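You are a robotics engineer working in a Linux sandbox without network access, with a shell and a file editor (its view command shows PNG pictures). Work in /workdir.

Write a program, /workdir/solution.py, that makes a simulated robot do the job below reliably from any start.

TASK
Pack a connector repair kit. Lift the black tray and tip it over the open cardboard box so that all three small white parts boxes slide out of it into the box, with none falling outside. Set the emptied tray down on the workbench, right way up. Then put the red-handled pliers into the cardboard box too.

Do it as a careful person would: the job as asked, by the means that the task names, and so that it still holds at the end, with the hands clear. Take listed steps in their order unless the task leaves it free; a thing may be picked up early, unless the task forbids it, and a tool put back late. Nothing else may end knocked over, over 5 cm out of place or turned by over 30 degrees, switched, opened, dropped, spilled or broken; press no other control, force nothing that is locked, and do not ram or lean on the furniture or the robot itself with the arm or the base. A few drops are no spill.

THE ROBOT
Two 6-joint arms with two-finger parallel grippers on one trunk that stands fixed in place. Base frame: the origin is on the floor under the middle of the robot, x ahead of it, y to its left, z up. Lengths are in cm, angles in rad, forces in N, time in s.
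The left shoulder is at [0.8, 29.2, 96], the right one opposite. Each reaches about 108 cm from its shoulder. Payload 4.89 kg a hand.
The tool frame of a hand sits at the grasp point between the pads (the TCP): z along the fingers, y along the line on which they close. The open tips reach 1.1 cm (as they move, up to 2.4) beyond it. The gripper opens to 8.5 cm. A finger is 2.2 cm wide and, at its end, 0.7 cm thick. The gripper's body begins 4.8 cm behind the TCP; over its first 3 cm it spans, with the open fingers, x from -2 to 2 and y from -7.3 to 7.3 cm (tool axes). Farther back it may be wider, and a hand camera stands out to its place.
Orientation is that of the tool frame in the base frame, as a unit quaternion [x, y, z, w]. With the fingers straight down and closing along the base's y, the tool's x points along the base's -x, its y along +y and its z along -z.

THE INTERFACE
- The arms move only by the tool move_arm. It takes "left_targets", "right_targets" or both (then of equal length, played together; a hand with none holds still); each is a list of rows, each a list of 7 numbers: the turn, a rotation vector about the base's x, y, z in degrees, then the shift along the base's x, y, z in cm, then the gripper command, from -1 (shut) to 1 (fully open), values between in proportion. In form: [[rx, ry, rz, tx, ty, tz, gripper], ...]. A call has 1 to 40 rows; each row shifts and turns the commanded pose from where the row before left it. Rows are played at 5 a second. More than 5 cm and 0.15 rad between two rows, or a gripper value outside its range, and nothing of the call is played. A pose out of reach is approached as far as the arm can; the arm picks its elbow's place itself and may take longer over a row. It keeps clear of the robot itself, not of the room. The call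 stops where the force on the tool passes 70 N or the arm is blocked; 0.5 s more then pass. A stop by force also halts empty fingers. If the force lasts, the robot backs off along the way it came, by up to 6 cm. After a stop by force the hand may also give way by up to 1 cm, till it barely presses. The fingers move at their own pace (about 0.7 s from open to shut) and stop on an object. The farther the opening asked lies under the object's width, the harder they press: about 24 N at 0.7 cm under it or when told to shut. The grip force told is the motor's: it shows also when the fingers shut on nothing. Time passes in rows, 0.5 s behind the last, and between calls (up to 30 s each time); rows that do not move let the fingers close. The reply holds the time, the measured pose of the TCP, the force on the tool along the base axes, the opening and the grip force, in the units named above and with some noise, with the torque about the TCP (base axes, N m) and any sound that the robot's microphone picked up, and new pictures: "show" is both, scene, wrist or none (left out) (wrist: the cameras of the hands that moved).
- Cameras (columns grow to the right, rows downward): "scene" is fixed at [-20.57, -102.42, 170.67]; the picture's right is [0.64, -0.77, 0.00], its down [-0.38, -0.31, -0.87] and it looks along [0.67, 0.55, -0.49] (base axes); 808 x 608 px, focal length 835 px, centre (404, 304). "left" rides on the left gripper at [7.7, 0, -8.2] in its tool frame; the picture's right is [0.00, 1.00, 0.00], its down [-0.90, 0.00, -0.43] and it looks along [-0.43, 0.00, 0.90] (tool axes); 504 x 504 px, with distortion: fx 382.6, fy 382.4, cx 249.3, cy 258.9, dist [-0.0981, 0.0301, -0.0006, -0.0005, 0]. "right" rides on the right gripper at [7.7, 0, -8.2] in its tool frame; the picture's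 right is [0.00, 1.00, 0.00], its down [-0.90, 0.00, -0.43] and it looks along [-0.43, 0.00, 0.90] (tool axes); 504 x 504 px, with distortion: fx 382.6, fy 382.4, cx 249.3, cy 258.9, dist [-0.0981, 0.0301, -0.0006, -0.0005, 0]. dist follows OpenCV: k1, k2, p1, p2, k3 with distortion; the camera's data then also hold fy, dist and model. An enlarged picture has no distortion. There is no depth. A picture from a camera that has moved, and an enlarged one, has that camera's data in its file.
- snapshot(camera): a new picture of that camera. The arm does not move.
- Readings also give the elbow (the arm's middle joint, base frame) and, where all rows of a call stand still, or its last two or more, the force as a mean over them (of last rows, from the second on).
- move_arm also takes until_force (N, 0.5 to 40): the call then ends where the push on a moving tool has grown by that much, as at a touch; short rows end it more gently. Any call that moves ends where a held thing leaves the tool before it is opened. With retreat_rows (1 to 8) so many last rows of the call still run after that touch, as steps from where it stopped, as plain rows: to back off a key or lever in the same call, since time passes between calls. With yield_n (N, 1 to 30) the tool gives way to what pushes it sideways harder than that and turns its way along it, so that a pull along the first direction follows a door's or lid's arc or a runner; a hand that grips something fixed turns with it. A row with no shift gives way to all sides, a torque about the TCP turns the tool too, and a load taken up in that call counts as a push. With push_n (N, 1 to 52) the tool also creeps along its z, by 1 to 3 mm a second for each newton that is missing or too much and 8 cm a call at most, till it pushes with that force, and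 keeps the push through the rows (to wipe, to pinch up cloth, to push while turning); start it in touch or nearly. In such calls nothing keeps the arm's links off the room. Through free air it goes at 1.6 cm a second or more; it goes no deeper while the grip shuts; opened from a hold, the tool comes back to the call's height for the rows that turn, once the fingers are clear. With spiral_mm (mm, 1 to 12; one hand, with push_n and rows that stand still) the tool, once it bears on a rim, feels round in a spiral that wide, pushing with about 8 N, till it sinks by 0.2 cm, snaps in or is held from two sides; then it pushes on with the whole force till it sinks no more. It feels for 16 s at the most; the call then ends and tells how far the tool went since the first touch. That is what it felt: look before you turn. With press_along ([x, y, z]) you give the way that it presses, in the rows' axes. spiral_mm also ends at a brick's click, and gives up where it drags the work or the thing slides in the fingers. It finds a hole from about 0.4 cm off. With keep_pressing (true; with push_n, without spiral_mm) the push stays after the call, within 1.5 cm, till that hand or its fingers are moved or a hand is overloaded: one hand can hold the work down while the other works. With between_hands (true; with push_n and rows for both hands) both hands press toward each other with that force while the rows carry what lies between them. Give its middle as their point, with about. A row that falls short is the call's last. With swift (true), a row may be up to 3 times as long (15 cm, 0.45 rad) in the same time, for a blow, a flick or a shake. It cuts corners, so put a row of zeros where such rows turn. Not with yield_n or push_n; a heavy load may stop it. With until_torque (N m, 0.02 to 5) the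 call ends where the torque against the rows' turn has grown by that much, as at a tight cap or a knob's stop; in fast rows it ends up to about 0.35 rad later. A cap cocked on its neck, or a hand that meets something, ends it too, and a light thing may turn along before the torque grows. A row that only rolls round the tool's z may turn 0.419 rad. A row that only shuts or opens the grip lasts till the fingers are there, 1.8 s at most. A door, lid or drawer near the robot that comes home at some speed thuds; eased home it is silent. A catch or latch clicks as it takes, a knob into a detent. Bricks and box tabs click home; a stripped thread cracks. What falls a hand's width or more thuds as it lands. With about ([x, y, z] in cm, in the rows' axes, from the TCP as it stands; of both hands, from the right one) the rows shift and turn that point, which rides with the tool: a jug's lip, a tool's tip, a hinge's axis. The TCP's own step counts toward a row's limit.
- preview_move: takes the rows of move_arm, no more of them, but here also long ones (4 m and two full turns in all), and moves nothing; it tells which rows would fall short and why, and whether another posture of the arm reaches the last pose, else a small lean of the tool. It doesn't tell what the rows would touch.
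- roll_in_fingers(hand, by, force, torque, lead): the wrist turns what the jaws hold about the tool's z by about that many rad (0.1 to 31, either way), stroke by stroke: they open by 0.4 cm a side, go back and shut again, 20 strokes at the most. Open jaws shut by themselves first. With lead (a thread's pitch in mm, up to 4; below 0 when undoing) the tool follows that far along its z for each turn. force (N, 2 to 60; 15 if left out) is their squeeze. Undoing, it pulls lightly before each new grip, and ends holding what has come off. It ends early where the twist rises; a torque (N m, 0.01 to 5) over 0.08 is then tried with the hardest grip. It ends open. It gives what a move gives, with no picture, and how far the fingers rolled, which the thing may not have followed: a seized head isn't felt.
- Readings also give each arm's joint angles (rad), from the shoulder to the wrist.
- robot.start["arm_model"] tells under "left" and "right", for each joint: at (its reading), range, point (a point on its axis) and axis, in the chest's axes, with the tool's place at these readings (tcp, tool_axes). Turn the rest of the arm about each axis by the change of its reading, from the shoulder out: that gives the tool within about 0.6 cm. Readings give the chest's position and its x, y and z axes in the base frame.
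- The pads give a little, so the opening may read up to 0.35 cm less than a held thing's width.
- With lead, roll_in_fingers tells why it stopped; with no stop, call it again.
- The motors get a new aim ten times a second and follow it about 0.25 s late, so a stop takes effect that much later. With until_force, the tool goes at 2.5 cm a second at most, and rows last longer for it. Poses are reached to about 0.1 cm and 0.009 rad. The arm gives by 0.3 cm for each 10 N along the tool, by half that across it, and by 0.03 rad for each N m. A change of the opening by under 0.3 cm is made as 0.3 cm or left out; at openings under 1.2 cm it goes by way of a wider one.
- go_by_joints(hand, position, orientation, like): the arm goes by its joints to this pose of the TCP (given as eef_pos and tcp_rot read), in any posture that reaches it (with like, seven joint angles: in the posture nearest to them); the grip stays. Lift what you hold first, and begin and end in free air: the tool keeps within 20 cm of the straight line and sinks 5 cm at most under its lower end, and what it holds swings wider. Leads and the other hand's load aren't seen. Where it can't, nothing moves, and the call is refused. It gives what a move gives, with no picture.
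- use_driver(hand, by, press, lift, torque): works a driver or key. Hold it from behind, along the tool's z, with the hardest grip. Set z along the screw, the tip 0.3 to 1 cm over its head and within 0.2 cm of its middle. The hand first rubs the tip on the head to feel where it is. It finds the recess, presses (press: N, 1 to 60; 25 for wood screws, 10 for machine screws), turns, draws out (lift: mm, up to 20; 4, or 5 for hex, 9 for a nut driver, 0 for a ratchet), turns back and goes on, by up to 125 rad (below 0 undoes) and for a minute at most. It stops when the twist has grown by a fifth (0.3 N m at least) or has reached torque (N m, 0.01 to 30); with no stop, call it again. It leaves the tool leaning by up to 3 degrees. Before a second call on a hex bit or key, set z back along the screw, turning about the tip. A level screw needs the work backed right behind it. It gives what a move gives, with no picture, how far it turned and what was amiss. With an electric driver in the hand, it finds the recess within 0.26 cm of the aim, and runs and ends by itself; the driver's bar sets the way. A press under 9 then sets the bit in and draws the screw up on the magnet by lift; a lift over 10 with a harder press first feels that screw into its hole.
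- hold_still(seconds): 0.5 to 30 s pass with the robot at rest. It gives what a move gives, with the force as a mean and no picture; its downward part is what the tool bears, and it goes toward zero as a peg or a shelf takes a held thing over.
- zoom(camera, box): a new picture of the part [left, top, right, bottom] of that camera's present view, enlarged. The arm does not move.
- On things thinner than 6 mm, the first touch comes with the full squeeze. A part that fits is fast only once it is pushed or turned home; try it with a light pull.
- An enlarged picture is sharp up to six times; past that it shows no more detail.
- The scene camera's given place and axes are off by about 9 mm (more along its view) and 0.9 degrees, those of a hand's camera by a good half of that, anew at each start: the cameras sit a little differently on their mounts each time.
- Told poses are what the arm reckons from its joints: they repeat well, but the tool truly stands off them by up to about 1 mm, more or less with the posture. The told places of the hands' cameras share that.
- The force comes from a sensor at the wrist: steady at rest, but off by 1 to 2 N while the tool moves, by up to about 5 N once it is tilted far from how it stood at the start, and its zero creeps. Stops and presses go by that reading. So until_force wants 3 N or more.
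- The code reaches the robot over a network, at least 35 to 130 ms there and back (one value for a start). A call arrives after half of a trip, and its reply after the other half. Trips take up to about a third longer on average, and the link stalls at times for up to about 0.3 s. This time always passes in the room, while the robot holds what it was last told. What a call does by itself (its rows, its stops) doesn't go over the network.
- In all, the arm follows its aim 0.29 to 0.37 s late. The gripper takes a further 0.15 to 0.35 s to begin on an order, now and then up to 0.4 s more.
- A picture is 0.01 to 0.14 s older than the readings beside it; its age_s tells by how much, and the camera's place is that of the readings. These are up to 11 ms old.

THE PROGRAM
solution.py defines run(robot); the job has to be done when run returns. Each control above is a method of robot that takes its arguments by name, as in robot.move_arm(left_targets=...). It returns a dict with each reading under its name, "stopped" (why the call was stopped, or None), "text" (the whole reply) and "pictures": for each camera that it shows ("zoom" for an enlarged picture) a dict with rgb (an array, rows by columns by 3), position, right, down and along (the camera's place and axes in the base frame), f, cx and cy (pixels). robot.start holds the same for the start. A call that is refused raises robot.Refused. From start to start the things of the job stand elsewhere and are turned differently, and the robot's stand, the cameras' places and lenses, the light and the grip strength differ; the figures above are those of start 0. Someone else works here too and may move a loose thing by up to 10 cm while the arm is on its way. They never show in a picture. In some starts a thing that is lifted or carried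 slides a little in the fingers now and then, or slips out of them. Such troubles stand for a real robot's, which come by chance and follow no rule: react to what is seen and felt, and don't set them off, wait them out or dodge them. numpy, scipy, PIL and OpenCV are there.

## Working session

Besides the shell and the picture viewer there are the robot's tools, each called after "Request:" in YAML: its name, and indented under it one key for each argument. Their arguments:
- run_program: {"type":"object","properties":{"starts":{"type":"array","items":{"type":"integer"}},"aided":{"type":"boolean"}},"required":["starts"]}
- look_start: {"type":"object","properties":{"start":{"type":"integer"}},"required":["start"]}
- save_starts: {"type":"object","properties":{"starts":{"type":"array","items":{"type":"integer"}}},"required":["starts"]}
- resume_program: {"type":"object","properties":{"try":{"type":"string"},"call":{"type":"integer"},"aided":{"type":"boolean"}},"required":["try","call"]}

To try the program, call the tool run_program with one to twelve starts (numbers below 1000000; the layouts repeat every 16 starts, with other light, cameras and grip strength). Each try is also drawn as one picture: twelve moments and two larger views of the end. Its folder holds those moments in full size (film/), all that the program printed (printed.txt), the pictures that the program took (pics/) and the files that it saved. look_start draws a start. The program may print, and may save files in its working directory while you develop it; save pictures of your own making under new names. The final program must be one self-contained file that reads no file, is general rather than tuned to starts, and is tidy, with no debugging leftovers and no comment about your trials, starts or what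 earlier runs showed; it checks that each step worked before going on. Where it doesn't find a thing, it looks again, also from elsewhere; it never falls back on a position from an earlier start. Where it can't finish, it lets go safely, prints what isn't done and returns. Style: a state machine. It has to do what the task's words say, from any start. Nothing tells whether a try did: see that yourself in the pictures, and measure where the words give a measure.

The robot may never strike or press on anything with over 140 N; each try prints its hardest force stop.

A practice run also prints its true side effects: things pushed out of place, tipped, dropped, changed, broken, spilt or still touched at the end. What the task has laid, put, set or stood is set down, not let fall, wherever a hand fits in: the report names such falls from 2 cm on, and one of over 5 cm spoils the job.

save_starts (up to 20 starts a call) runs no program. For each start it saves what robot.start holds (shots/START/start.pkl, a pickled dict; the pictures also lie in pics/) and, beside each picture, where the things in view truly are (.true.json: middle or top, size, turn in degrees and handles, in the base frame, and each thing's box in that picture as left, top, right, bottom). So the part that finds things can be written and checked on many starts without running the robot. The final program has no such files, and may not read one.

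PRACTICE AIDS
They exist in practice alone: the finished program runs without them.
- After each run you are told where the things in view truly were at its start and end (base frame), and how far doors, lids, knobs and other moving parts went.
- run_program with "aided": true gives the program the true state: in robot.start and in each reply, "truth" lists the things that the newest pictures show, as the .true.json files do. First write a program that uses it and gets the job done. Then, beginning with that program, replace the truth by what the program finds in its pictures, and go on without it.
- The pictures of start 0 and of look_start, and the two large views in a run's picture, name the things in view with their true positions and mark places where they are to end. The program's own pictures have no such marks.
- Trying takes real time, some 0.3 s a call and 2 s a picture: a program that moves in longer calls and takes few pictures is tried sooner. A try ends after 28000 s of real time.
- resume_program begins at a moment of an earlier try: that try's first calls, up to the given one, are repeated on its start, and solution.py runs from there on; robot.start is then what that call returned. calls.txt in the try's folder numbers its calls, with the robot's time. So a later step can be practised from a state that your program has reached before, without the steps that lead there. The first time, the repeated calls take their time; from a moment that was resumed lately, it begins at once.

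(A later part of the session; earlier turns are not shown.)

```bash
cd /workdir; ls; wc -l src/*.py; cat dev/build.sh; cat src/a_head.py src/b_geom.py
```

```text
__pycache__
dev
pics
runs
shots
solution.py
src
start0
   42 src/a_head.py
   95 src/b_geom.py
  372 src/c_vision.py
  261 src/d_hand.py
  342 src/e_job.py
 1112 total
#!/bin/bash
# build.sh  dev build;  build.sh final;  build.sh inject "('left',lo,hi)";  build.sh resume "('016_start42','pliers'|'tray')"
cd /workdir; cat src/[a-e]_*.py > solution.py
if [ "$1" = final ]; then sed -i '/print("dbg/d' solution.py; else cat dev/wrap.py >> solution.py; echo "INJECT = RESUME = None" >> solution.py
[ "$1" = inject ] && echo "INJECT = $2" >> solution.py; [ "$1" = resume ] && echo "RESUME = $2" >> solution.py; fi
python3 -m py_compile solution.py && echo built
"""Pack a connector repair kit.

The left hand pinches the black tray by a long wall, tips the three parts boxes into the cardboard
box and sets the tray down again.  The right hand then lays the pliers into the box.  Whichever
hand is free watches the box.  All things are found in the pictures of the hand cameras.

Lengths are in cm, angles in rad, forces in N.  A pose is (x, y, z, lean_x, lean_y, yaw): a turn by
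yaw about the vertical, then a lean given as a level rotation vector.  A thing's own frame has its
origin in the middle of its underside and x along its length.  A hand's own frame has its origin at
the TCP, y along the line on which the fingers close and z from the fingers to the wrist.
"""
from collections import Counter, namedtuple
from itertools import product

import cv2
import numpy as np
from scipy.spatial.transform import Rotation

BENCH_Z = 75.0
BENCH_AREA = (52.0, 108.0, -100.0, 75.0)  # the x and y range that is searched
FLOOR_TINT = np.array([-0.01, -0.16])  # log of red over green and over blue, less the bench top's

TRAY_SIZE, TRAY_HEIGHT, TRAY_WALL = np.array([22.5, 15.0]), 3.0, 0.35
BOX_SIZE, BOX_HEIGHT, BOX_WALL = np.array([27.8, 23.6]), 16.0, 0.7
FLAP_OUT, FLAP_DROP = 1.5, 8.0  # the flaps hang down outside the walls
RIM_Z = BENCH_Z + BOX_HEIGHT
PART_AREA, PART_HEIGHT = 7.5 * 5.5, 3.5
# The middle line of one handle of the shut pliers; their jaws point along x.
HANDLE_LINE = np.array([[-7.65, 2.03], [-5.0, 2.03], [-2.0, 1.87], [0.0, 1.63], [1.2, 1.45]])
HANDLE_RADIUS, HANDLE_Z = 0.65, 0.8
PLIERS_HINGE, PLIERS_TIP, MOST_SPREAD = 4.9, 8.8, 0.3


class Setback(Exception):
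    """A step did not work out; the state machine looks again and goes on from what it sees.

    It gives up when the same setback has come `patience` times.
    """

    def __init__(self, message, patience=12):
        super().__init__(message)
        self.patience = patience


# ------------------------------------------------------------------------------------ geometry

def rotation(vector):
    return cv2.Rodrigues(np.array(vector, float))[0]


def wrap(angle, period=2 * np.pi):
    return (angle + period / 2) % period - period / 2


def heading(yaw):
    return np.array([np.cos(yaw), np.sin(yaw)])


def unit(vectors):
    return vectors / np.linalg.norm(vectors, axis=-1, keepdims=True)


def pose_at(position, yaw=0.0, lean=(0.0, 0.0)):
    return np.array([*position, *lean, yaw], float)


def lean_toward(yaw, angle):
    """The lean that swings what points down toward this heading."""
    return angle * heading(yaw - np.pi / 2)


def tilt_of(pose):
    return np.hypot(pose[3], pose[4])


def axes_of(pose):
    return rotation([pose[3], pose[4], 0]) @ rotation([0, 0, pose[5]])


def pose_from(position, axes):
    up = axes[:, 2]
    lean = np.arccos(np.clip(up[2], -1, 1)) * heading(np.arctan2(up[0], -up[1]))
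    level = rotation([*-lean, 0]) @ axes
    return pose_at(position, np.arctan2(level[1, 0], level[0, 0]), lean)


def to_base(pose, points):
    return np.asarray(points, float) @ axes_of(pose).T + pose[:3]


def to_local(pose, points):
    return (np.asarray(points, float) - pose[:3]) @ axes_of(pose)


def compose(pose, local):
    """A pose given in the frame of another one, in the base frame."""
    return pose_from(to_base(pose, local[:3]), axes_of(pose) @ axes_of(local))


def relative(pose, other):
    """The other pose in the frame of the first."""
    return pose_from(to_local(pose, other[:3]), axes_of(pose).T @ axes_of(other))


def shifted(pose, offset):
    return np.concatenate([pose[:3] + offset, pose[3:]])


def raised(pose, height):
    return shifted(pose, [0, 0, height])


def drawn_back(pose, distance):
    return shifted(pose, distance * axes_of(pose)[:, 2])


def differ(pose, other, distance, angle):
    return np.linalg.norm(pose[:2] - other[:2]) > distance or abs(wrap(pose[5] - other[5])) > angle


def at_height(xy, z):
    xy = np.asarray(xy, float)
    return np.concatenate([xy[..., :2], np.full(xy.shape[:-1] + (1,), z)], -1)


def lattice(xs, ys, z):
    return at_height(np.stack(np.meshgrid(xs, ys, indexing="ij"), -1), z)


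def corners(size, z):
    return at_height(np.array([[1, 1], [-1, 1], [-1, -1], [1, -1]]) * size / 2, z)


def rectangle_distance(points, size):
    """Signed distance to a rectangle about the origin, below zero inside."""
    over = np.abs(points[..., :2]) - size / 2
    return np.linalg.norm(np.maximum(over, 0), axis=-1) + np.minimum(over.max(-1), 0)
```

```bash
cd /workdir; cat src/c_vision.py
```

```text
# -------------------------------------------------------------------------------------- seeing

def soft_step(value, edge, width):
    return 0.5 + 0.5 * np.tanh((value - edge) / width)


class View:
    """One picture of a hand camera, with its colours taken relative to the bench top's.

    Without a tint, the camera's colour cast is measured on the floor before the bench.
    """

    def __init__(self, picture, opening, tint=None):
        self.picture = picture
        self.eye = np.asarray(picture["position"], float)
        rgb = cv2.GaussianBlur(picture["rgb"].astype(np.float32), (0, 0), 0.7)
        log = np.log(rgb + 6)
        self.usable = self.beside_fingers(opening)
        chroma = log[..., :1] - log[..., 1:]
        self.tint = self.floor_tint(chroma) - FLOOR_TINT if tint is None else tint
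        chroma[rgb[..., 2] > 248] = self.tint  # overexposed pixels tell nothing of the colour
        over_green, self.warm = np.moveaxis(chroma - self.tint, -1, 0)
        self.red = soft_step(over_green, 0.55, 0.15) * soft_step(self.warm - over_green, 0.5, -0.15)
        self.brown = (soft_step(self.warm, 0.36, 0.1) * soft_step(over_green, 0.5, -0.1)
                      * soft_step(over_green, -0.05, 0.05))
        self.dim = -(log + [0, *self.tint]).max(2)
        bench = (np.hypot(over_green, self.warm) < 0.1) & self.usable
        level = np.percentile(self.dim[bench if bench.mean() > 0.02 else self.usable], 30)
        self.black = soft_step(self.dim, level + 0.6, 0.2) * (1 - self.brown)
        self.white = 1 - soft_step(self.dim, level + 0.4, 0.1)

    def beside_fingers(self, opening):
        """The pixels that the fingers cannot cover."""
        rows, columns = np.indices(self.picture["rgb"].shape[:2])
        below = (rows - self.picture["cy"]) / self.picture["f"]
        aside = np.abs(columns - self.picture["cx"]) / self.picture["f"]
        return (below < 0.05 + 0.007 * opening) | (aside < (opening / 2 - 0.6) / 10.5)

    def floor_tint(self, chroma):
        """The commonest colour on the near side of the bench."""
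        points = lattice(np.arange(0, BENCH_AREA[0], 0.5), np.arange(-90, 90, 0.5), BENCH_Z)
        green, blue = (self.sample(chroma[..., i], points).ravel() for i in (0, 1))
        bins = np.arange(-1.0, 0.5, 0.01)
        counts = cv2.GaussianBlur(np.histogram2d(green, blue, (bins, bins))[0], (0, 0), 1.5)
        return bins[list(np.unravel_index(counts.argmax(), counts.shape))] + 0.005

    def pixels(self, points):
        p = self.picture
        ray = np.asarray(points, float) - self.eye
        depth = np.maximum(ray @ p["along"], 1e-3)
        x, y = np.clip(ray @ p["right"] / depth, -2, 2), np.clip(ray @ p["down"] / depth, -2, 2)
        k1, k2, p1, p2, k3 = p.get("dist", np.zeros(5))
        r2 = x * x + y * y
        radial = 1 + r2 * (k1 + r2 * (k2 + r2 * k3))
        column = p["f"] * (x * radial + 2 * p1 * x * y + p2 * (r2 + 2 * x * x)) + p["cx"]
        row = p.get("fy", p["f"]) * (y * radial + p1 * (r2 + 2 * y * y) + 2 * p2 * x * y) + p["cy"]
        return column.astype(np.float32), row.astype(np.float32)

    def sample(self, layer, points):
        """A layer's values where these points of the base frame show; NaN where they don't."""
        column, row = (np.atleast_2d(a) for a in self.pixels(points))
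        masked = np.where(self.usable, layer, np.nan).astype(np.float32)
        values = cv2.remap(masked, column, row, cv2.INTER_LINEAR, borderValue=np.nan)
        return values.reshape(np.shape(points)[:-1])

    def onto(self, points, z):
        """Where the sight lines to these points meet the height z."""
        ray = points - self.eye
        return self.eye + ray * (z - self.eye[2]) / np.minimum(ray[..., 2:], -1e-3)

    def matches(self, layer, heights, distance, inner, outer, yaws, count=3):
        """Likely (x, y, yaw) of a flat shape, given by the signed distance to its edge.

        The layer has to be high in the inner range of that distance and low in the outer one.
        """
        cell = 0.45
        xs, ys = np.arange(*BENCH_AREA[:2], cell), np.arange(*BENCH_AREA[2:], cell)
        layers = [self.sample(layer, lattice(xs, ys, z)) for z in heights]
        plan = np.nan_to_num(2 * np.fmin.reduce(layers) - 1)
        span = np.arange(-48, 49) * cell
        scores = []
        for yaw in yaws:
            away = distance(lattice(span, span, 0) @ rotation([0, 0, yaw]))
            on, off = ((low < away) & (away < high) for low, high in (inner, outer))
            kernel = (on / on.sum() - off / off.sum()) / 2
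            scores.append(cv2.filter2D(plan, -1, kernel, borderType=cv2.BORDER_CONSTANT))
        score, best_yaw = np.max(scores, 0), yaws[np.argmax(scores, 0)]
        places = []
        while len(places) < count and score.max() > 0.25:
            i, j = np.unravel_index(score.argmax(), score.shape)
            places.append((xs[i], ys[j], best_yaw[i, j]))
            score[np.hypot(xs[:, None] - xs[i], ys - ys[j]) < 5] = 0
        return places


# support: the share of the visible outline that lies on an edge; weakest: the same for the worst
# of its four sides; seen: the share of the outline that is visible.
Fit = namedtuple("Fit", "state support weakest seen")
# A way to take a thing, in its frame.  The hand's z axis passes through the origin of `line`, the
# fingertips feel their way down to the height `floor` at each of the openings in turn, and the
# shut fingers should read `width`.  A grasp that is not firm only serves to shift the thing.
Grasp = namedtuple("Grasp", "line floor openings width is_firm cost")


class Thing:
    """A model whose outline is fitted to pictures.  Its state is a pose and a hinge's spread."""

    spacing, padding, contrast, tolerance = 0.5, 0.0, 0.3, 0.45
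    reaches = (2.5, 1.5, 1.0, 0.6, 0.6)  # how far edges are sought, round by round
    least = Fit(None, support=0.72, weakest=0.3, seen=0.5)
    may_tilt, hinged = True, False
    eye_back, eye_z = 5.0, 116.0  # from where it is seen best

    def __init__(self, box=None):
        self.box = box
        self.state = None
        self.is_set_down = False
        self.misses = []  # poses of the hand in which a grasp or a set-down has failed

    def lies_on_bench(self):
        return self.state[2] == BENCH_Z and tilt_of(self.state) == 0

    def extent(self, pose=None):
        """Points all over the thing's underside, at this pose or where it was last seen."""
        return to_base(self.state if pose is None else pose, self.footprint)

    def loops(self, view, vertices):
        """The outline as anticlockwise loops of vertex numbers."""
        flat = view.onto(vertices, BENCH_Z)[:, :2].astype(np.float32)
        return [cv2.convexHull(flat, returnPoints=False)[:, 0]]

    def edges(self, view, vertices, reach):
        """Points of the outline as mixes of vertices, their normals, and how far off an edge is."""
        mixes, directions, one = [], [], np.eye(len(vertices))
        for loop in self.loops(view, vertices):
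            for a, b in zip(loop, np.roll(loop, -1)):
                count = round(np.linalg.norm(vertices[b] - vertices[a]) / self.spacing)
                shares = (np.arange(count) + 0.5) / max(count, 1)
                mixes.append(np.outer(1 - shares, one[a]) + np.outer(shares, one[b]))
                directions.append(np.tile(vertices[b] - vertices[a], (count, 1)))
        mixes = np.vstack(mixes)
        points = mixes @ vertices
        normals = unit(np.cross(np.vstack(directions), view.eye - points))
        steps = np.arange(-reach - 0.3, reach + 0.35, 0.1)
        lines = points[:, None] + (steps[:, None] + self.padding) * normals[:, None]
        profiles = view.sample(self.layer(view), lines)
        seen = ~np.isnan(profiles[:, len(steps) // 2])
        if self.box is not None and self.box.state is not None:
            seen &= ~self.box.hides(view, points)
        drops = np.nan_to_num(sum(profiles[:, i:i - 6] - profiles[:, 6 - i:len(steps) - i]
                                  for i in range(3)) / 3)
        best = (drops * (1 - 0.3 * np.abs(steps[3:-3]) / reach)).argmax(1)
        found = seen & (drops[np.arange(len(best)), best] > self.contrast)
        return mixes, normals, steps[3:-3][best], seen, found

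    def fit(self, views, start, reaches=None, free=False):
        """Move the model until its outline lies on edges.  Unless free, it keeps height and lean."""
        state = np.array(start, float)
        holds = np.array([0, 0, *((0.05, 2, 2) if free else (2, 1e7, 1e7)), 0, 0 if self.hinged else 1])
        damping = np.diag(holds + [0.2, 0.2, 0.2, 5, 5, 5, 5])
        for reach in reaches or self.reaches:
            vertices = self.vertices(state)
            mixes, normals, offsets, seen, found = map(
                np.concatenate, zip(*(self.edges(view, vertices, reach) for view in views)))
            if found.sum() < 10:
                return Fit(np.array(start, float), 0.0, 0.0, seen.mean())
            motions = [(self.vertices(state + 1e-3 * step) - vertices) / 1e-3 for step in np.eye(7)]
            slopes = np.column_stack([((mixes @ motion) * normals).sum(1) for motion in motions])
            misses = offsets
            for width in (reach, reach / 2, reach / 4):
                weighted = slopes.T * found / (1 + (misses / width) ** 2) ** 2
                change = np.linalg.solve(weighted @ slopes + damping,
                                         weighted @ offsets - holds * (state - start))
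                misses = offsets - slopes @ change
            state += change
            state[6] = np.clip(state[6], 0, MOST_SPREAD)
        if not free:
            state[2:5] = start[2:5]
        agrees = (found & (np.abs(misses) < self.tolerance))[seen]
        sides = np.round((np.arctan2(normals[:, 1], normals[:, 0]) - state[5]) / (np.pi / 2))[seen] % 4
        shares = [agrees[sides == side].mean() for side in range(4) if (sides == side).sum() >= 10]
        return Fit(state, agrees.mean(), min(shares, default=0.0), seen.mean())

    def convinces(self, fit):
        return all(value >= least for value, least in zip(fit[1:], self.least[1:]))

    def find(self, views):
        """The best fit in these views, or None.  Two views also give the height and the lean."""
        free = self.may_tilt and len(views) > 1
        fits = []
        for guess in self.guesses(views[0], free):
            fit = self.fit(views, guess, free=free)
            if self.vertices(fit.state)[:, 2].min() > BENCH_Z - 2.5:
                fits.append(fit)
                if min(fit.support, fit.seen) > 0.92 and fit.weakest > 0.8:
                    break
        best = max(fits, default=None, key=lambda fit: (
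            self.convinces(fit), (fit.support + 0.2 * fit.weakest) * min(fit.seen + 0.3, 1)))
        if best and free and tilt_of(best.state) < 0.09 and best.state[2] < BENCH_Z + 1.8:
            best.state[2:5] = BENCH_Z, 0, 0
        return best


def state_at(x, y, z, yaw, lean=(0.0, 0.0), spread=0.0):
    return np.append(pose_at((x, y, z), yaw, lean), spread)


class Box(Thing):
    name = "the cardboard box"
    sweep = (-8, -32, 16)  # the y of the wide looks for it
    reaches = (4.0, 2.5, 1.5, 0.8, 0.8)
    least = Fit(None, support=0.65, weakest=0.3, seen=0.7)
    may_tilt = False
    eye_back, eye_z = 9.0, 132.0
    solid = np.vstack([corners(BOX_SIZE, BOX_HEIGHT), corners(BOX_SIZE - 0.8, 0),
                       corners(BOX_SIZE + [2 * FLAP_OUT, -1], BOX_HEIGHT - FLAP_DROP),
                       corners(BOX_SIZE + [-1, 2 * FLAP_OUT], BOX_HEIGHT - FLAP_DROP)])
    cell = 0.25
    inside = lattice(np.arange(-13, 13.1, cell), np.arange(-11, 11.1, cell), PART_HEIGHT + 0.5)

    def layer(self, view):
        return view.brown

    def vertices(self, state):
        return to_base(state, self.solid)

    def guesses(self, view, free):
        places = view.matches(view.brown, (BENCH_Z, RIM_Z), lambda p: rectangle_distance(p, BOX_SIZE),
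                              (-3.5, -0.5), (1.5, 4.5), np.radians(np.arange(0, 180, 10)))
        for (x, y, yaw), quarter in product(places, (0, np.pi / 2)):
            yield state_at(x, y, BENCH_Z, yaw + quarter)

    def distance(self, points):
        """Signed level distance to the outside of the walls."""
        return rectangle_distance(to_local(self.state, points), BOX_SIZE)

    def hides(self, view, points):
        below, at_rim = self.distance(points), self.distance(view.onto(points, RIM_Z))
        crosses = np.where(below < 0, at_rim > -BOX_WALL, at_rim < FLAP_OUT / 2)
        return crosses & (points[..., 2] < RIM_Z)

    def gap(self, balls):
        """The least distance between balls (x, y, z, radius) and the walls and flaps."""
        plan = self.distance(balls[:, :3])
        flap = np.interp(balls[:, 2], (RIM_Z - FLAP_DROP, RIM_Z), (FLAP_OUT, BOX_WALL))
        plan = np.maximum(np.maximum(plan - flap, -plan - BOX_WALL), 0)
        return (np.hypot(plan, np.maximum(balls[:, 2] - RIM_Z, 0)) - balls[:, 3]).min()

    def way_out(self, points, margin):
        """The shift along the bench that takes something beside the box this far from its walls."""
        middle = points.reshape(-1, 3).mean(0)
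        shift = np.zeros(3)
        while self.distance(middle) > 0 and self.distance(points + shift).min() < margin:
            shift[1] += np.copysign(0.5, middle[1] - self.state[1])
        return shift

    def contents(self, views):
        """Which cells of `inside` hold something paler than cardboard."""
        points = to_base(self.state, self.inside)
        warm = np.fmax.reduce([np.where(self.hides(view, points), np.nan,
                                        view.sample(view.warm, points)) for view in views])
        if np.isnan(warm).all():
            return np.zeros(warm.shape, bool)
        pale = (warm < np.nanpercentile(warm, 65) - 0.2).astype(np.uint8)
        return cv2.morphologyEx(pale, cv2.MORPH_OPEN, np.ones((3, 3), np.uint8)) > 0


class Tray(Thing):
    name = "the tray"
    sweep = (30, 6, 54)
    contrast = 0.33
    weights = (0.4, 6.0)
    headroom = 4.0  # over the box's rim, on the way
    solid = np.vstack([corners(TRAY_SIZE, TRAY_HEIGHT), corners(TRAY_SIZE - 0.4, 0.3)])
    footprint = lattice(*np.linspace(-TRAY_SIZE / 2, TRAY_SIZE / 2, 15).T, 0)

    def layer(self, view):
        return view.dim

    def vertices(self, state):
        return to_base(state, self.solid)

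    def guesses(self, view, free):
        def places(z):
            return view.matches(view.black, (z + 1, z + 3), lambda p: rectangle_distance(p, TRAY_SIZE),
                                (-1.6, 0), (0.8, 2.8), np.radians(np.arange(0, 180, 10)))
        for x, y, yaw in places(BENCH_Z):
            yield state_at(x, y, BENCH_Z, yaw)
        for z in BENCH_Z + np.array([3, 9, 16] if free else []):
            for (x, y, yaw), tilt, quarter in product(places(z), (0.4, 0.9), range(4)):
                yield state_at(x, y, z, yaw, tilt * heading(yaw + quarter * np.pi / 2))

    def whiteness(self, views, local):
        """How surely a parts box fills these places of the tray, from 0 to 1."""
        points = to_base(self.state, at_height(local, TRAY_HEIGHT))
        return np.nan_to_num(np.fmin.reduce([view.sample(view.white, points) for view in views]))

    def parts(self, views):
        """How many parts boxes the white area inside the tray amounts to."""
        inside = lattice(np.arange(-10, 10.1, 0.25), np.arange(-6.25, 6.3, 0.25), 0)
        return self.whiteness(views, inside).sum() * 0.25 ** 2 / PART_AREA

    def grasps(self, views):
        """Pinches of the walls; the best is the middle of a long wall that faces away."""
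        for quarter, offset in product(range(4), (0, -2, 2, -4, 4)):
            outward, is_short = quarter * np.pi / 2, quarter % 2 == 0
            wall = (TRAY_SIZE[quarter % 2] - TRAY_WALL) / 2 * heading(outward)
            frame = pose_at(at_height(wall + offset * heading(outward + np.pi / 2), 1.5), outward)
            room = to_base(frame, lattice(np.arange(-2.3, -0.9, 0.2), np.arange(-1.4, 1.5, 0.2), 0))
            cost = (15 * self.whiteness(views, room).mean() + 0.15 * abs(offset) + 0.5 * is_short
                    + 0.6 * (1 - np.cos(self.state[5] + outward)))
            for side, lean in product((1, -1), (0, 0.3, -0.3, 0.55, -0.55)):
                line = compose(frame, pose_at((0, 0, 0), side * np.pi / 2, (lean, 0)))
                is_firm = not is_short and side > 0 and lean == 0
                yield Grasp(line, TRAY_WALL, (2.5,), (0.12, 0.8), is_firm,
                            cost + 2 * (not is_firm) + 2 * abs(lean))


class Pliers(Thing):
    name = "the pliers"
    sweep = (-40, -16, -64)
    spacing, padding, tolerance = 0.25, HANDLE_RADIUS - 0.25, 0.22
    reaches = (1.5, 1.0, 0.7, 0.5, 0.5)
    hinged = True
    weights = (0.8, 5.0)
    headroom = 9.0
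    footprint = lattice(np.arange(-8.5, PLIERS_TIP, 0.5), np.arange(-2.5, 2.6, 0.5), 0)

    def layer(self, view):
        return view.red

    def swung(self, points, spread):
        """Points of the left handle when the pliers are open by this spread on each side."""
        hinge = pose_at((PLIERS_HINGE, 0, 0), -spread)
        return to_base(hinge, at_height(points, HANDLE_Z) - hinge[:3])

    def vertices(self, state):
        spine = HANDLE_LINE + np.outer([-0.2, 0, 0, 0, 0.2], [1, 0])
        left = self.swung(np.vstack([spine - [0, 0.25], spine[::-1] + [0, 0.25]]), state[6])
        return to_base(state, np.vstack([left, left[::-1] * [1, -1, 1]]))

    def loops(self, view, vertices):
        return np.arange(len(vertices)).reshape(2, -1)

    def guesses(self, view, free):
        for z, spread in product(BENCH_Z + np.array([0, 4.5] if free else [0]), (0, 0.26, 0.13)):
            line = self.swung(HANDLE_LINE, spread)

            def distance(points):
                along = np.clip(points[..., 0], line[0, 0], line[-1, 0])
                across = np.abs(points[..., 1]) - np.interp(along, line[:, 0], line[:, 1])
                return np.hypot(points[..., 0] - along, across) - HANDLE_RADIUS
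            for x, y, yaw in view.matches(view.red, (z + HANDLE_Z,), distance, (-1, 0), (0.4, 1.4),
                                          np.radians(np.arange(0, 360, 8)), count=2):
                yield state_at(x, y, z, yaw, spread=spread)
                reverse = [x, y] + line[[0, -1], 0].sum() * heading(yaw)
                yield state_at(*reverse, z, yaw + np.pi)

    def grasps(self, views):
        """Across the front of both handles, near the balance; in a tight spot, across one."""
        spread = self.state[6]
        openings = (6.6,) if spread < 0.05 else (min(6.8 + 10 * spread, 8.5), 5.6)
        for yaw, pitch in product((0, np.pi), (0, 0.3, -0.3, 0.55, -0.55)):
            line = pose_at((0.4 + 4 * spread, 0, HANDLE_Z), yaw, (0, pitch))
            yield Grasp(line, 0.0, openings, (3.6, 5.4), True, 2 * abs(pitch))
            for side, roll in product((1, -1), (0, 0.2, 0.33, 0.44, 0.53)):
                handle = self.swung(HANDLE_LINE[2], spread) * [1, side, 1]
                line = compose(pose_at(handle, -side * (spread + 0.08)),
                               pose_at((0, 0, 0), yaw, (-side * roll, pitch)))
                yield Grasp(line, 0.0, (2.8, 1.9), (0.7, 1.6), False, 2 + 2 * abs(pitch) + 12 * roll ** 2)
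```

```bash
cd /workdir; cat src/d_hand.py
```

```text
# -------------------------------------------------------------------------------------- moving

TOOL_AXES = np.diag([-1.0, 1.0, -1.0])  # of the robot's tool frame, in a hand's own frame
FULL_OPENING = 8.5
CAMERA_MOUNT = np.array([-7.7, 0.0, 8.2])
CLEAR_SIGHT = 0.22  # from the fingers' direction to the middle of what they leave of the picture
ARM_LENGTH, WRIST_ASIDE, WRIST_LINK, TOOL_LENGTH = 81.7, 13.3, 10.0, 24.2
MOST_YAW = 2.5
TRAVEL_Z = 104.0  # an empty hand crosses the bench no lower than this


def tip_reach(opening):
    """How far the fingertips stand beyond the TCP."""
    return np.sqrt(5.7 ** 2 - (opening / 2 - 0.55) ** 2) - 3.27


def tip_drop(pose, opening):
    """How far the lowest corner of the fingertips hangs below the TCP."""
    return np.abs(axes_of(pose)[2]) @ [1.1, opening / 2 + 0.5, tip_reach(opening)]


def grasp_pose(thing, grasp, opening):
    """The pose of the hand in which its fingertips just touch what the thing lies on."""
    sunk = grasp.floor + tip_drop(grasp.line, opening) - grasp.line[2]
    return compose(thing.state, drawn_back(grasp.line, sunk / axes_of(grasp.line)[2, 2]))


def camera_pose(eye, target, yaw):
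    """The pose from which the hand camera, at `eye`, has `target` in the clear part of its view."""
    sight = unit(target - eye)
    ahead = np.arctan2(sight[:2] @ heading(yaw), -sight[2]) - CLEAR_SIGHT
    aside = np.arcsin(sight[:2] @ heading(yaw + np.pi / 2))
    pose = pose_at(eye, yaw, lean_toward(yaw, ahead) + lean_toward(yaw + np.pi / 2, aside))
    return shifted(pose, -axes_of(pose) @ CAMERA_MOUNT)


class Hand:
    """One arm with its gripper and camera.  `readings` is shared and kept up to date."""

    def __init__(self, robot, side, readings):
        self.robot, self.side, self.readings = robot, side, readings
        self.base = np.add(readings["chest position"], readings["arm_model"][side]["point"][0])
        self.outward = np.sign(self.base[1])
        self.tint = View(robot.start["pictures"][side], self.opening).tint
        self.asked_opening = FULL_OPENING
        self.held = None  # the thing in the fingers
        self.held_width = None
        self.hold = None  # the hand's pose in that thing's frame

    @property
    def pose(self):
        tool = Rotation.from_quat(self.readings[self.side + "_tcp_rot"]).as_matrix()
        return pose_from(self.readings[self.side + "_eef_pos"], tool @ TOOL_AXES)

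    @property
    def opening(self):
        return self.readings[self.side + "_gripper_width"]

    @property
    def held_pose(self):
        return compose(self.pose, relative(self.hold, np.zeros(6)))

    # ---- reach and room

    def wrist_joints(self, pose):
        """The middles of the wrist's three joints, from the hand inward."""
        up = axes_of(pose)[:, 2]
        last = pose[:3] + TOOL_LENGTH * up
        plan = (last - self.base)[:2]
        bearing = np.arctan2(plan[1], plan[0]) + self.outward * np.arcsin(
            min(1.0, WRIST_ASIDE / np.linalg.norm(plan)))
        aside = at_height(heading(bearing + np.pi / 2), 0)
        middle = last + WRIST_LINK * unit(np.cross(up, aside))
        return np.array([last, middle, middle + self.outward * WRIST_ASIDE * aside])

    def spare_reach(self, pose):
        """How much farther the arm could stretch at this pose."""
        return ARM_LENGTH - np.linalg.norm(self.wrist_joints(pose)[2] - self.base)

    def within_reach(self, pose, spare=1.0):
        """The pose, drawn toward the robot as far as the arm needs."""
        inward = at_height(unit((self.base - pose[:3])[:2]), 0)
        for _ in range(80):
            if self.spare_reach(pose) >= spare:
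                break
            pose = shifted(pose, 0.5 * inward)
        return pose

    def balls(self, pose, opening):
        """Balls (x, y, z, radius) that enclose the hand and the wrist."""
        finger = np.array([[0, opening / 2 + 0.4, 0.8 - tip_reach(opening), 1.2],
                           [0, opening / 2 + 1.3, 2.5, 1.5], [0, 4.4 + 0.11 * opening, 6.5, 2.0]])
        body = [[0, 0, 10, 4.3], [0, 0, 15, 4.5], [0, 0, 20, 4.5], [*CAMERA_MOUNT, 3.2]]
        balls = np.vstack([finger, finger * [1, -1, 1, 1], body])
        balls[:, :3] = to_base(pose, balls[:, :3])
        return np.vstack([balls, np.column_stack([self.wrist_joints(pose), np.full(3, 5.5)])])

    def room(self, pose, opening, box):
        """The hand's least margin at a pose, to the box, the bench and the end of its reach."""
        if abs(pose[5]) > MOST_YAW or self.spare_reach(pose) < 0.5:
            return -1.0
        balls = self.balls(pose, opening)
        bulky = balls[balls[:, 3] >= 2]
        return min(box.gap(balls), (bulky[:, 2] - bulky[:, 3]).min() - BENCH_Z)

    # ---- motion

    def play(self, rows, **options):
        """Send rows of turns and shifts; returns why the arm stopped early, or None."""
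        grip = 2 * self.asked_opening / FULL_OPENING - 1
        rows = [[*map(float, row), grip] for row in rows]
        for first in range(0, len(rows), 40):
            targets = {self.side + "_targets": rows[first:first + 40]}
            self.readings.update(self.robot.move_arm(**targets, **options))
            stopped = self.readings["stopped"]
            self.check_hold()
            if stopped:
                return stopped
        return None

    def between(self, start, end, count):
        """Poses from one to the other; the middle of a held thing goes straight."""
        middle = np.zeros(3) if self.held is None else to_local(self.hold, np.zeros(3))
        ends = [shifted(pose, axes_of(pose) @ middle) for pose in (start, end)]
        return [shifted(pose, -axes_of(pose) @ middle) for pose in np.linspace(*ends, count + 1)]

    def rows_through(self, poses, step, swing):
        rows = []
        for start, end in zip([self.pose, *poses], poses):
            change = end - start
            count = max(np.linalg.norm(change[:3]) / step, np.linalg.norm(change[3:]) / swing, 1)
            stops = self.between(start, end, int(np.ceil(count)))
            for a, b in zip(stops, stops[1:]):
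                turn = Rotation.from_matrix(axes_of(b) @ axes_of(a).T).as_rotvec(degrees=True)
                rows.append([*turn, *(b - a)[:3]])
        return rows

    def move(self, *poses, step=4.0, swing=0.12):
        """Go through these poses in free air, and check that the hand arrived."""
        stopped = self.play(self.rows_through(poses, step, swing) + [np.zeros(6)])
        miss = relative(poses[-1], self.pose)
        if np.linalg.norm(miss[:3]) > 1.5 or np.linalg.norm(miss[3:]) > 0.08:
            raise Setback(f"the {self.side} hand did not arrive ({stopped})")

    def feel(self, pose, force):
        """Go slowly toward a pose; True if the hand met something on the way."""
        return self.play(self.rows_through([pose], 0.5, 0.03), until_force=force) is not None

    def overhead(self, pose, height=TRAVEL_Z):
        return self.within_reach(raised(pose, max(height - pose[2], 0)))

    def travel(self, pose):
        """Take the empty hand to a pose by way of a safe height, opening it up there."""
        if self.pose[2] < TRAVEL_Z - 2:
            self.move(self.overhead(self.pose))
        self.asked_opening = FULL_OPENING
        self.move(*([self.overhead(pose)] if pose[2] < TRAVEL_Z else []), pose)

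    # ---- holding

    def open_to(self, opening):
        self.asked_opening, self.held = opening, None
        self.play([np.zeros(6)] * 2)

    def check_hold(self):
        if self.held is None or self.opening > 0.6 * self.held_width:
            return
        self.readings.update(self.robot.hold_still(seconds=0.5))  # the fingers are still closing
        self.held_width = self.opening
        if self.opening < 0.1:
            thing, self.held = self.held, None
            thing.state = state_at(*self.held_pose[:2], BENCH_Z, 0.0)
            self.open_to(2.0)
            raise Setback(f"{thing.name} slipped out of the fingers")

    def load(self):
        """The downward force on the hand at rest."""
        self.readings.update(self.robot.hold_still(seconds=0.5))
        load = -self.readings[self.side + "_mean force"][2]
        self.check_hold()
        return load

    def grip(self, thing, grasp):
        """From just above, feel down round a thing and grip it; returns the load before the grip."""
        first = grasp.openings[0]
        self.asked_opening = first
        self.move(drawn_back(grasp_pose(thing, grasp, first), 4.0), step=0.5)
        for opening, then in zip(grasp.openings, [*grasp.openings[1:], np.mean(grasp.width)]):
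            if opening != first:
                self.open_to(opening)
            touch = grasp_pose(thing, grasp, opening)
            if not self.feel(drawn_back(touch, -1.2), force=4.0):
                self.move(touch)
            if relative(touch, self.pose)[2] > (0.9 if thing.lies_on_bench() else 1.4):
                self.let_go(first)
                raise Setback(f"a finger landed on something at {thing.name}")
            growth = tip_drop(grasp.line, then) - tip_drop(grasp.line, opening)
            self.move(drawn_back(self.pose, max(growth + 0.2, 0.05)))
        empty = self.load()
        self.open_to(0.0)
        if not grasp.width[0] < self.opening < grasp.width[1]:
            self.let_go(first)
            raise Setback(f"the fingers missed {thing.name}")
        self.held, self.held_width, thing.is_set_down = thing, self.opening, False
        self.hold = relative(thing.state, self.pose)
        return empty

    def take(self, thing, grasp, aside):
        """Grip a thing, draw it aside, lift it a little and weigh it."""
        empty = self.grip(thing, grasp)
        if aside.any():
            self.move(self.within_reach(shifted(self.pose, aside + [0, 0, 1.0]), 0.3), step=1.0)
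            thing.state[:3] += aside
        self.move(self.within_reach(raised(self.pose, 3.0), 0.3), step=1.0)
        if not thing.weights[0] < self.load() - empty < thing.weights[1]:
            self.put_back()
            raise Setback(f"the load did not feel like {thing.name}")

    def put_back(self):
        """Set the held thing down where it was lifted."""
        self.lower(compose(self.held.state, self.hold))
        self.let_go()

    def lower(self, pose):
        """Feel the held thing down until it rests; returns how high above the pose that is.

        A thing that has turned in the fingers touches with one end first; pressing levels it.
        """
        height = np.inf
        for force in (4.0, 9.0, 9.0, 9.0):
            self.feel(raised(pose, -1.5), force)
            before, height = height, self.pose[2] - pose[2]
            if height < 0.4 or before - height < 0.15:
                break
        return height

    def let_go(self, opening=None):
        """Open the fingers a little and draw them clear."""
        self.open_to(opening or min(self.opening + 2.0, FULL_OPENING))
        self.move(self.within_reach(drawn_back(self.pose, 5.0), 0.3), step=1.5)

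    # ---- looking

    def look(self):
        picture = self.robot.snapshot(camera=self.side)["pictures"][self.side]
        return View(picture, self.opening, self.tint)

    def aim(self, eye, target, yaw=0.0):
        """Point the camera at a target, from `eye` or from as near to it as the arm gets."""
        eye, target = np.array(eye, float), np.array(target, float)
        for _ in range(3):
            pose = camera_pose(eye, target, yaw)
            reachable = self.within_reach(pose, 2.0)
            eye += (reachable - pose)[:3]
        self.travel(reachable)

    def look_from(self, eye, target, yaw=0.0):
        self.aim(eye, target, yaw)
        return self.look()
```

```bash
cd /workdir; sed -n 1,420p src/e_job.py
```

```text
# ------------------------------------------------------------------------------------- the job

# Tilt of the tray (degrees), and its lip's offset beyond the box's middle and height over the rim.
# The wrist hangs low when the tray is upright, which sets the height.
POUR_PATH = np.array([[40, -6, 8], [65, -1.5, 9.5], [90, 3, 11], [108, 3, 11], [120, 3, 15]], float)
BRIM_TILT = 88  # the parts boxes still lie safely on the tray's wall
MOST_VISITS = 24  # of any one state


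class Job:
    """The state machine.  Each state is a method that returns the next state.

    survey -> inspect_tray -> grip_tray -> carry_tray -> aim_tray -> tip_tray -> set_tray_down
           -> inspect_tray -> inspect_box -> inspect_pliers -> grip_pliers -> lay_pliers
           -> inspect_pliers
    """

    def __init__(self, robot):
        readings = dict(robot.start)
        self.troubles = (Setback, robot.Refused)
        self.left, self.right = Hand(robot, "left", readings), Hand(robot, "right", readings)
        self.box = Box()
        self.tray, self.pliers = Tray(self.box), Pliers(self.box)
        self.views = None  # the latest pair of pictures
        self.watcher = self.watched = None  # the hand that watches the box, and what it sees
        self.home = None  # the tray's place on the bench
        self.tray_is_full = True
        self.contents = None
        self.open_items = {"parts": "tipping all three parts boxes into the cardboard box",
                           "tray": "setting the emptied tray down",
                           "pliers": "laying the pliers into the cardboard box"}

    def run(self):
        state, counts = self.survey, Counter()
        while state is not None and counts[state] < MOST_VISITS:
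            counts[state] += 1
            try:
                state = state()
            except self.troubles as trouble:
                print(f"{state.__name__}: {trouble}")
                counts[str(trouble)] += 1
                is_hopeless = counts[str(trouble)] >= getattr(trouble, "patience", 3)
                state = None if is_hopeless else self.after_setback(state)
        self.withdraw()
        print("Not done: " + "; ".join(self.open_items.values()) if self.open_items else "Done.")

    def after_setback(self, state):
        if self.left.held:
            return self.set_tray_down
        if self.right.held:
            return self.lay_pliers
        if state in (self.survey, self.inspect_box):
            return state
        if state in (self.inspect_pliers, self.grip_pliers, self.lay_pliers):
            return self.inspect_pliers
        return self.inspect_tray

    def withdraw(self):
        """Put back whatever is still held, and take both hands clear."""
        for hand in (self.left, self.right):
            try:
                if hand.held:
                    self.carry(hand, compose(hand.held.state, hand.hold))
                    hand.put_back()
                y = 0.75 * hand.base[1]
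                hand.aim((54, y, 132), (76, y, BENCH_Z))
            except self.troubles as trouble:
                print(f"withdraw: {trouble}")

    # ---- looking

    def leads(self, hand, thing):
        """Where to look closely: where the thing was last seen, then what wide looks suggest."""
        if thing.state is not None:
            yield thing.state[:3]
        for y in thing.sweep:
            fit = thing.find([hand.look_from((56, y, 134), (77, y, BENCH_Z))])
            if fit and fit.support > 0.45:
                yield fit.state[:3]
        if thing.box:
            yield thing.box.state[:3]

    def locate(self, hand, thing):
        """Find a thing in two close pictures."""
        if self.watcher is hand:
            self.watcher = None
        for lead in self.leads(hand, thing):
            for _ in range(2):
                target = at_height(lead, RIM_Z if thing is self.box else BENCH_Z)
                eye = at_height(lead - [thing.eye_back, 0, 0], thing.eye_z)
                if thing.box:
                    eye += thing.box.way_out(lead, 16.0)
                self.views = [hand.look_from(eye + [0, side * 6 * hand.outward, 0], target)
                              for side in (1, -1)]
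                fit = thing.find(self.views)
                if fit and thing.convinces(fit):
                    thing.state = fit.state
                    return
                if not fit or fit.support < 0.45 or np.linalg.norm((fit.state[:3] - lead)[:2]) < 4:
                    break
                lead = fit.state[:3]
        raise Setback(f"found no sign of {thing.name}", patience=2)

    def watch_box(self, hand):
        """Put a hand beside the box, out of the other's way, with the box in its view."""
        x, y = self.box.state[:2]
        view = hand.look_from((x - 12, y + hand.outward * 36, 130), (x, y, RIM_Z - 2),
                              -hand.outward * np.radians(70))
        self.watcher, self.watched = hand, self.box.fit([view], self.box.state).state

    def box_has_moved(self):
        """Compare the box with the watching hand's earlier picture, and follow it if it has moved."""
        view = self.watcher.look()
        fit = self.box.fit([view], self.watched, (2.5, 1.5, 0.8))
        if fit.support > 0.55 and not differ(self.watched, fit.state, 1.5, 0.1):
            return False
        fit = self.box.find([view])
        if not fit or fit.support < 0.55:
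            raise Setback("the cardboard box is out of sight")
        change = fit.state - self.watched
        change[5] = wrap(change[5], np.pi)
        self.box.state, self.watched = self.box.state + change, self.watched + change
        return differ(change, np.zeros(6), 1.5, 0.1)

    # ---- taking and carrying

    def open_grasps(self, hand, thing):
        """The grasps for which the hand has room; the easiest that has not failed comes first."""
        options = []
        for grasp in thing.grasps(self.views):
            pose = grasp_pose(thing, grasp, grasp.openings[0])
            room = min(hand.room(pose, grasp.openings[0], self.box),
                       hand.room(drawn_back(pose, 5.0), FULL_OPENING, self.box))
            failures = sum(not differ(pose, miss, 1.2, 0.2) for miss in thing.misses)
            if room > 0.0:
                options.append((grasp.cost + 0.15 * abs(pose[5]) + tilt_of(pose)
                                - 3 * np.tanh(room / 1.2) + 1.2 * failures, grasp))
        return [grasp for _, grasp in sorted(options, key=lambda option: option[0])]

    def pick_up(self, hand, thing):
        """Take a thing, first drawing it out from under the box's flaps; True if the hold is firm."""
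        grasp = next(iter(self.open_grasps(hand, thing)), None)
        if grasp is None:
            raise Setback(f"there is no room to take {thing.name}", patience=3)
        pose = grasp_pose(thing, grasp, grasp.openings[0])
        thing.misses.append(pose)
        hand.travel(drawn_back(pose, 5.0))
        fit = thing.fit([hand.look()], thing.state, (1.8, 1.0, 0.6, 0.5))
        if (fit.support < 0.65 or fit.weakest < 0.3 or differ(thing.state, fit.state, 2.0, 0.12)
                or abs(fit.state[6] - thing.state[6]) > 0.06):
            raise Setback(f"a close look did not show {thing.name} in the same place")
        if self.box_has_moved():
            raise Setback("the cardboard box has moved")
        thing.state = fit.state
        hand.take(thing, grasp, self.box.way_out(thing.extent(), 3.5 if grasp.is_firm else 7.5))
        thing.misses.clear()
        return grasp.is_firm

    def over_rim(self, hand, pose):
        """The pose, raised until the held thing would pass over the box."""
        lowest = hand.held.extent(compose(pose, relative(hand.hold, np.zeros(6))))[..., 2].min()
        return hand.overhead(pose, pose[2] + RIM_Z + hand.held.headroom - lowest)

    def across(self, hand, start, end):
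        return [hand.within_reach(pose) for pose in hand.between(start, end, 8)]

    def carry(self, hand, pose, above=5.0):
        """Bring the held thing up, over and down to just above a pose."""
        hand.move(*self.across(hand, self.over_rim(hand, hand.pose), self.over_rim(hand, pose)),
                  hand.within_reach(raised(pose, above), 0.3), step=3.0, swing=0.1)

    # ---- the tray

    def survey(self):
        self.left.aim((56, 30, 134), (77, 30, BENCH_Z))
        self.locate(self.right, self.box)
        self.watch_box(self.right)
        return self.inspect_tray

    def inspect_tray(self):
        tray = self.tray
        self.locate(self.left, tray)
        if self.home is None:
            self.home = tray.state.copy()
        self.tray_is_full = tray.parts(self.views) > 0.3
        if self.tray_is_full or not tray.is_set_down or not tray.lies_on_bench():
            return self.grip_tray
        del self.open_items["tray"]
        return self.inspect_box

    def grip_tray(self):
        is_firm = self.pick_up(self.left, self.tray)
        return self.carry_tray if self.tray_is_full and is_firm else self.set_tray_down

    def pour_poses(self, *tilts):
        """The left hand's poses that tilt the tray toward the robot, with its lip over the box."""
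        side = np.sign(self.left.hold[1])
        outward = wrap(self.box.state[5] + np.pi / 2, np.pi)
        lip = np.array([0, -side * TRAY_SIZE[1] / 2, TRAY_HEIGHT])
        poses = []
        for tilt in tilts:
            beyond, over = (np.interp(tilt, POUR_PATH[:, 0], POUR_PATH[:, i]) for i in (1, 2))
            tray = pose_at(at_height(self.box.state[:2] + beyond * heading(outward), RIM_Z + over),
                           outward - side * np.pi / 2, lean_toward(outward, np.radians(tilt)))
            poses.append(self.left.within_reach(
                compose(shifted(tray, -axes_of(tray) @ lip), self.left.hold)))
        return poses

    def carry_tray(self):
        """Up over the free front strip of the bench, across to the box, and tilt to the brim."""
        hand = self.left
        top = hand.pose
        if self.box.distance(self.tray.extent()).min() > 3:
            top[0] += self.home[0] - 4.0 - self.tray.state[0]
        hand.move(*self.across(hand, self.over_rim(hand, top), *self.pour_poses(40)),
                  *self.pour_poses(52, 65, 78, BRIM_TILT), step=2.5, swing=0.08)
        return self.aim_tray

    def aim_tray(self):
        if not self.box_has_moved():
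            return self.tip_tray
        self.left.move(*self.pour_poses(BRIM_TILT), step=2.0, swing=0.08)
        return self.aim_tray

    def tip_tray(self):
        hand = self.left
        lip = to_base(hand.held_pose, [0, -np.sign(hand.hold[1]) * TRAY_SIZE[1] / 2, TRAY_HEIGHT])
        if self.box.distance(lip) > -5.0:
            raise Setback("the tray's lip is not well over the box")
        hand.move(*self.pour_poses(108, 118), swing=0.036)
        hand.move(*self.pour_poses(108, 90, 65), step=3.0, swing=0.11)
        return self.set_tray_down

    def tray_place(self):
        """The left hand's pose that sets the tray down at its home, or as near as there is room."""
        hand = self.left
        options = []
        for half, dx, dy in product((0, np.pi), (0, -1.5, -3, 2), (0, 2, -2, 4, -4)):
            tray = state_at(self.home[0] + dx, self.home[1] + dy, BENCH_Z, self.home[5] + half)
            pose = compose(tray, hand.hold)
            room = min(hand.room(raised(pose, 5.0), 2.5, self.box), hand.room(pose, 2.5, self.box),
                       self.box.distance(self.tray.extent(tray)).min() - FLAP_OUT)
            failures = sum(not differ(pose, miss, 3.0, 0.2) for miss in self.tray.misses)
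            options.append((np.hypot(dx, dy) + 5 * abs(pose[5] - hand.pose[5]) + 10 * failures
                            + 100 * (room < 0.3) - 3 * min(room, 2.0), pose))
        return min(options, key=lambda option: option[0])[1]

    def set_tray_down(self):
        hand = self.left
        place = self.tray_place()
        self.carry(hand, place)
        if hand.lower(place) > 2.5:
            self.tray.misses.append(place)
            raise Setback("something is in the tray's place")
        self.tray.state[:6] = compose(place, relative(hand.hold, np.zeros(6)))
        hand.let_go()
        self.tray.is_set_down = True
        return self.inspect_tray

    # ---- the pliers

    def inspect_box(self):
        self.locate(self.right, self.box)
        self.contents = self.box.contents(self.views)
        print("dbg in box", self.contents.sum() * self.box.cell ** 2 / PART_AREA)
        if self.contents.sum() * self.box.cell ** 2 > 2.2 * PART_AREA:
            del self.open_items["parts"]
        self.watch_box(self.left)
        return self.inspect_pliers

    def inspect_pliers(self):
        pliers = self.pliers
        self.locate(self.right, pliers)
        handles = pliers.vertices(pliers.state)
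        if self.box.distance(handles).max() > 0.5 or handles[:, 2].max() > RIM_Z:
            return self.grip_pliers
        if not pliers.is_set_down and len(pliers.misses) < 2 and self.open_grasps(self.right, pliers):
            return self.grip_pliers  # they fell in, and can be laid properly
        del self.open_items["pliers"]
        return None

    def grip_pliers(self):
        if self.pick_up(self.right, self.pliers) or self.box.distance(self.pliers.state[:3]) < 0:
            return self.lay_pliers
        self.right.put_back()
        return self.inspect_pliers

    def pliers_place(self):
        """The right hand's pose at the box's floor, where the pliers will lie flat and steady.

        That is across the tops of the parts boxes, or on a clear stretch of the floor.
        """
        hand, box = self.right, self.box
        along = self.pliers.footprint[:, 0, 0]
        spots = lattice(np.arange(-4, 4.1), np.arange(-6, 6.1), 0).reshape(-1, 3)
        near_parts = cv2.dilate(self.contents.astype(np.uint8), np.ones((17, 17), np.uint8))
        options = []
        for yaw in np.radians(np.arange(0, 360, 15)):
            under = self.pliers.extent(pose_at((0, 0, 0), yaw)) + spots[:, None, None]
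            margins = -rectangle_distance(under, BOX_SIZE).max((1, 2)) - BOX_WALL
            cells = np.round((under - box.inside[0, 0]) / box.cell).astype(int)[..., :2]
            cells = tuple(np.moveaxis(np.clip(cells, 0, np.subtract(near_parts.shape, 1)), -1, 0))
            borne = self.contents[cells].mean(2)
            on_top = np.minimum(borne[:, along < -2].mean(1), borne[:, along > 2].mean(1))
            scores = np.maximum(on_top + borne.mean(1), 1.4 * ~near_parts[cells].any((1, 2)))
            options += [(score + 0.1 * min(margin, 4), spot, yaw)
                        for score, margin, spot in zip(scores, margins, spots) if margin > 1.8]
        places = []
        for score, spot, yaw in sorted(options, key=lambda option: -option[0]):
            pose = compose(compose(box.state, pose_at(spot + [0, 0, 0.5], yaw)), hand.hold)
            room = min(hand.room(raised(pose, z), hand.opening + 2, box) for z in (0, 10))
            if room > 0.8 and all(differ(pose, miss, 3.0, 0.5) for miss in self.pliers.misses):
                places.append((score + 0.1 * min(room, 3) - 0.1 * abs(pose[5] - hand.pose[5]), pose))
            if len(places) == 20:
                break
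        if not places:
            raise Setback("there is no room for the pliers in the box", patience=1)
        return max(places, key=lambda place: place[0])[1]

    def lay_pliers(self):
        hand = self.right
        place = self.pliers_place()
        hand.move(*self.across(hand, self.over_rim(hand, hand.pose), self.over_rim(hand, place)),
                  step=3.0, swing=0.1)
        if self.box_has_moved():
            return self.lay_pliers
        hand.move(raised(place, 10.0), step=2.5)
        height = hand.lower(place)
        print("dbg touch", height)
        if height > (PART_HEIGHT + 2.0 if len(self.pliers.misses) < 2 else 9.0):
            self.pliers.misses.append(place)
            raise Setback("the pliers would not lie flat there")
        self.pliers.state[:6] = hand.held_pose
        hand.let_go()
        self.pliers.is_set_down = True
        return self.inspect_pliers


def run(robot):
    Job(robot).run()
```

```bash
cd /workdir; sed -n 421,1000p src/e_job.py
```

```text
(no output)
```

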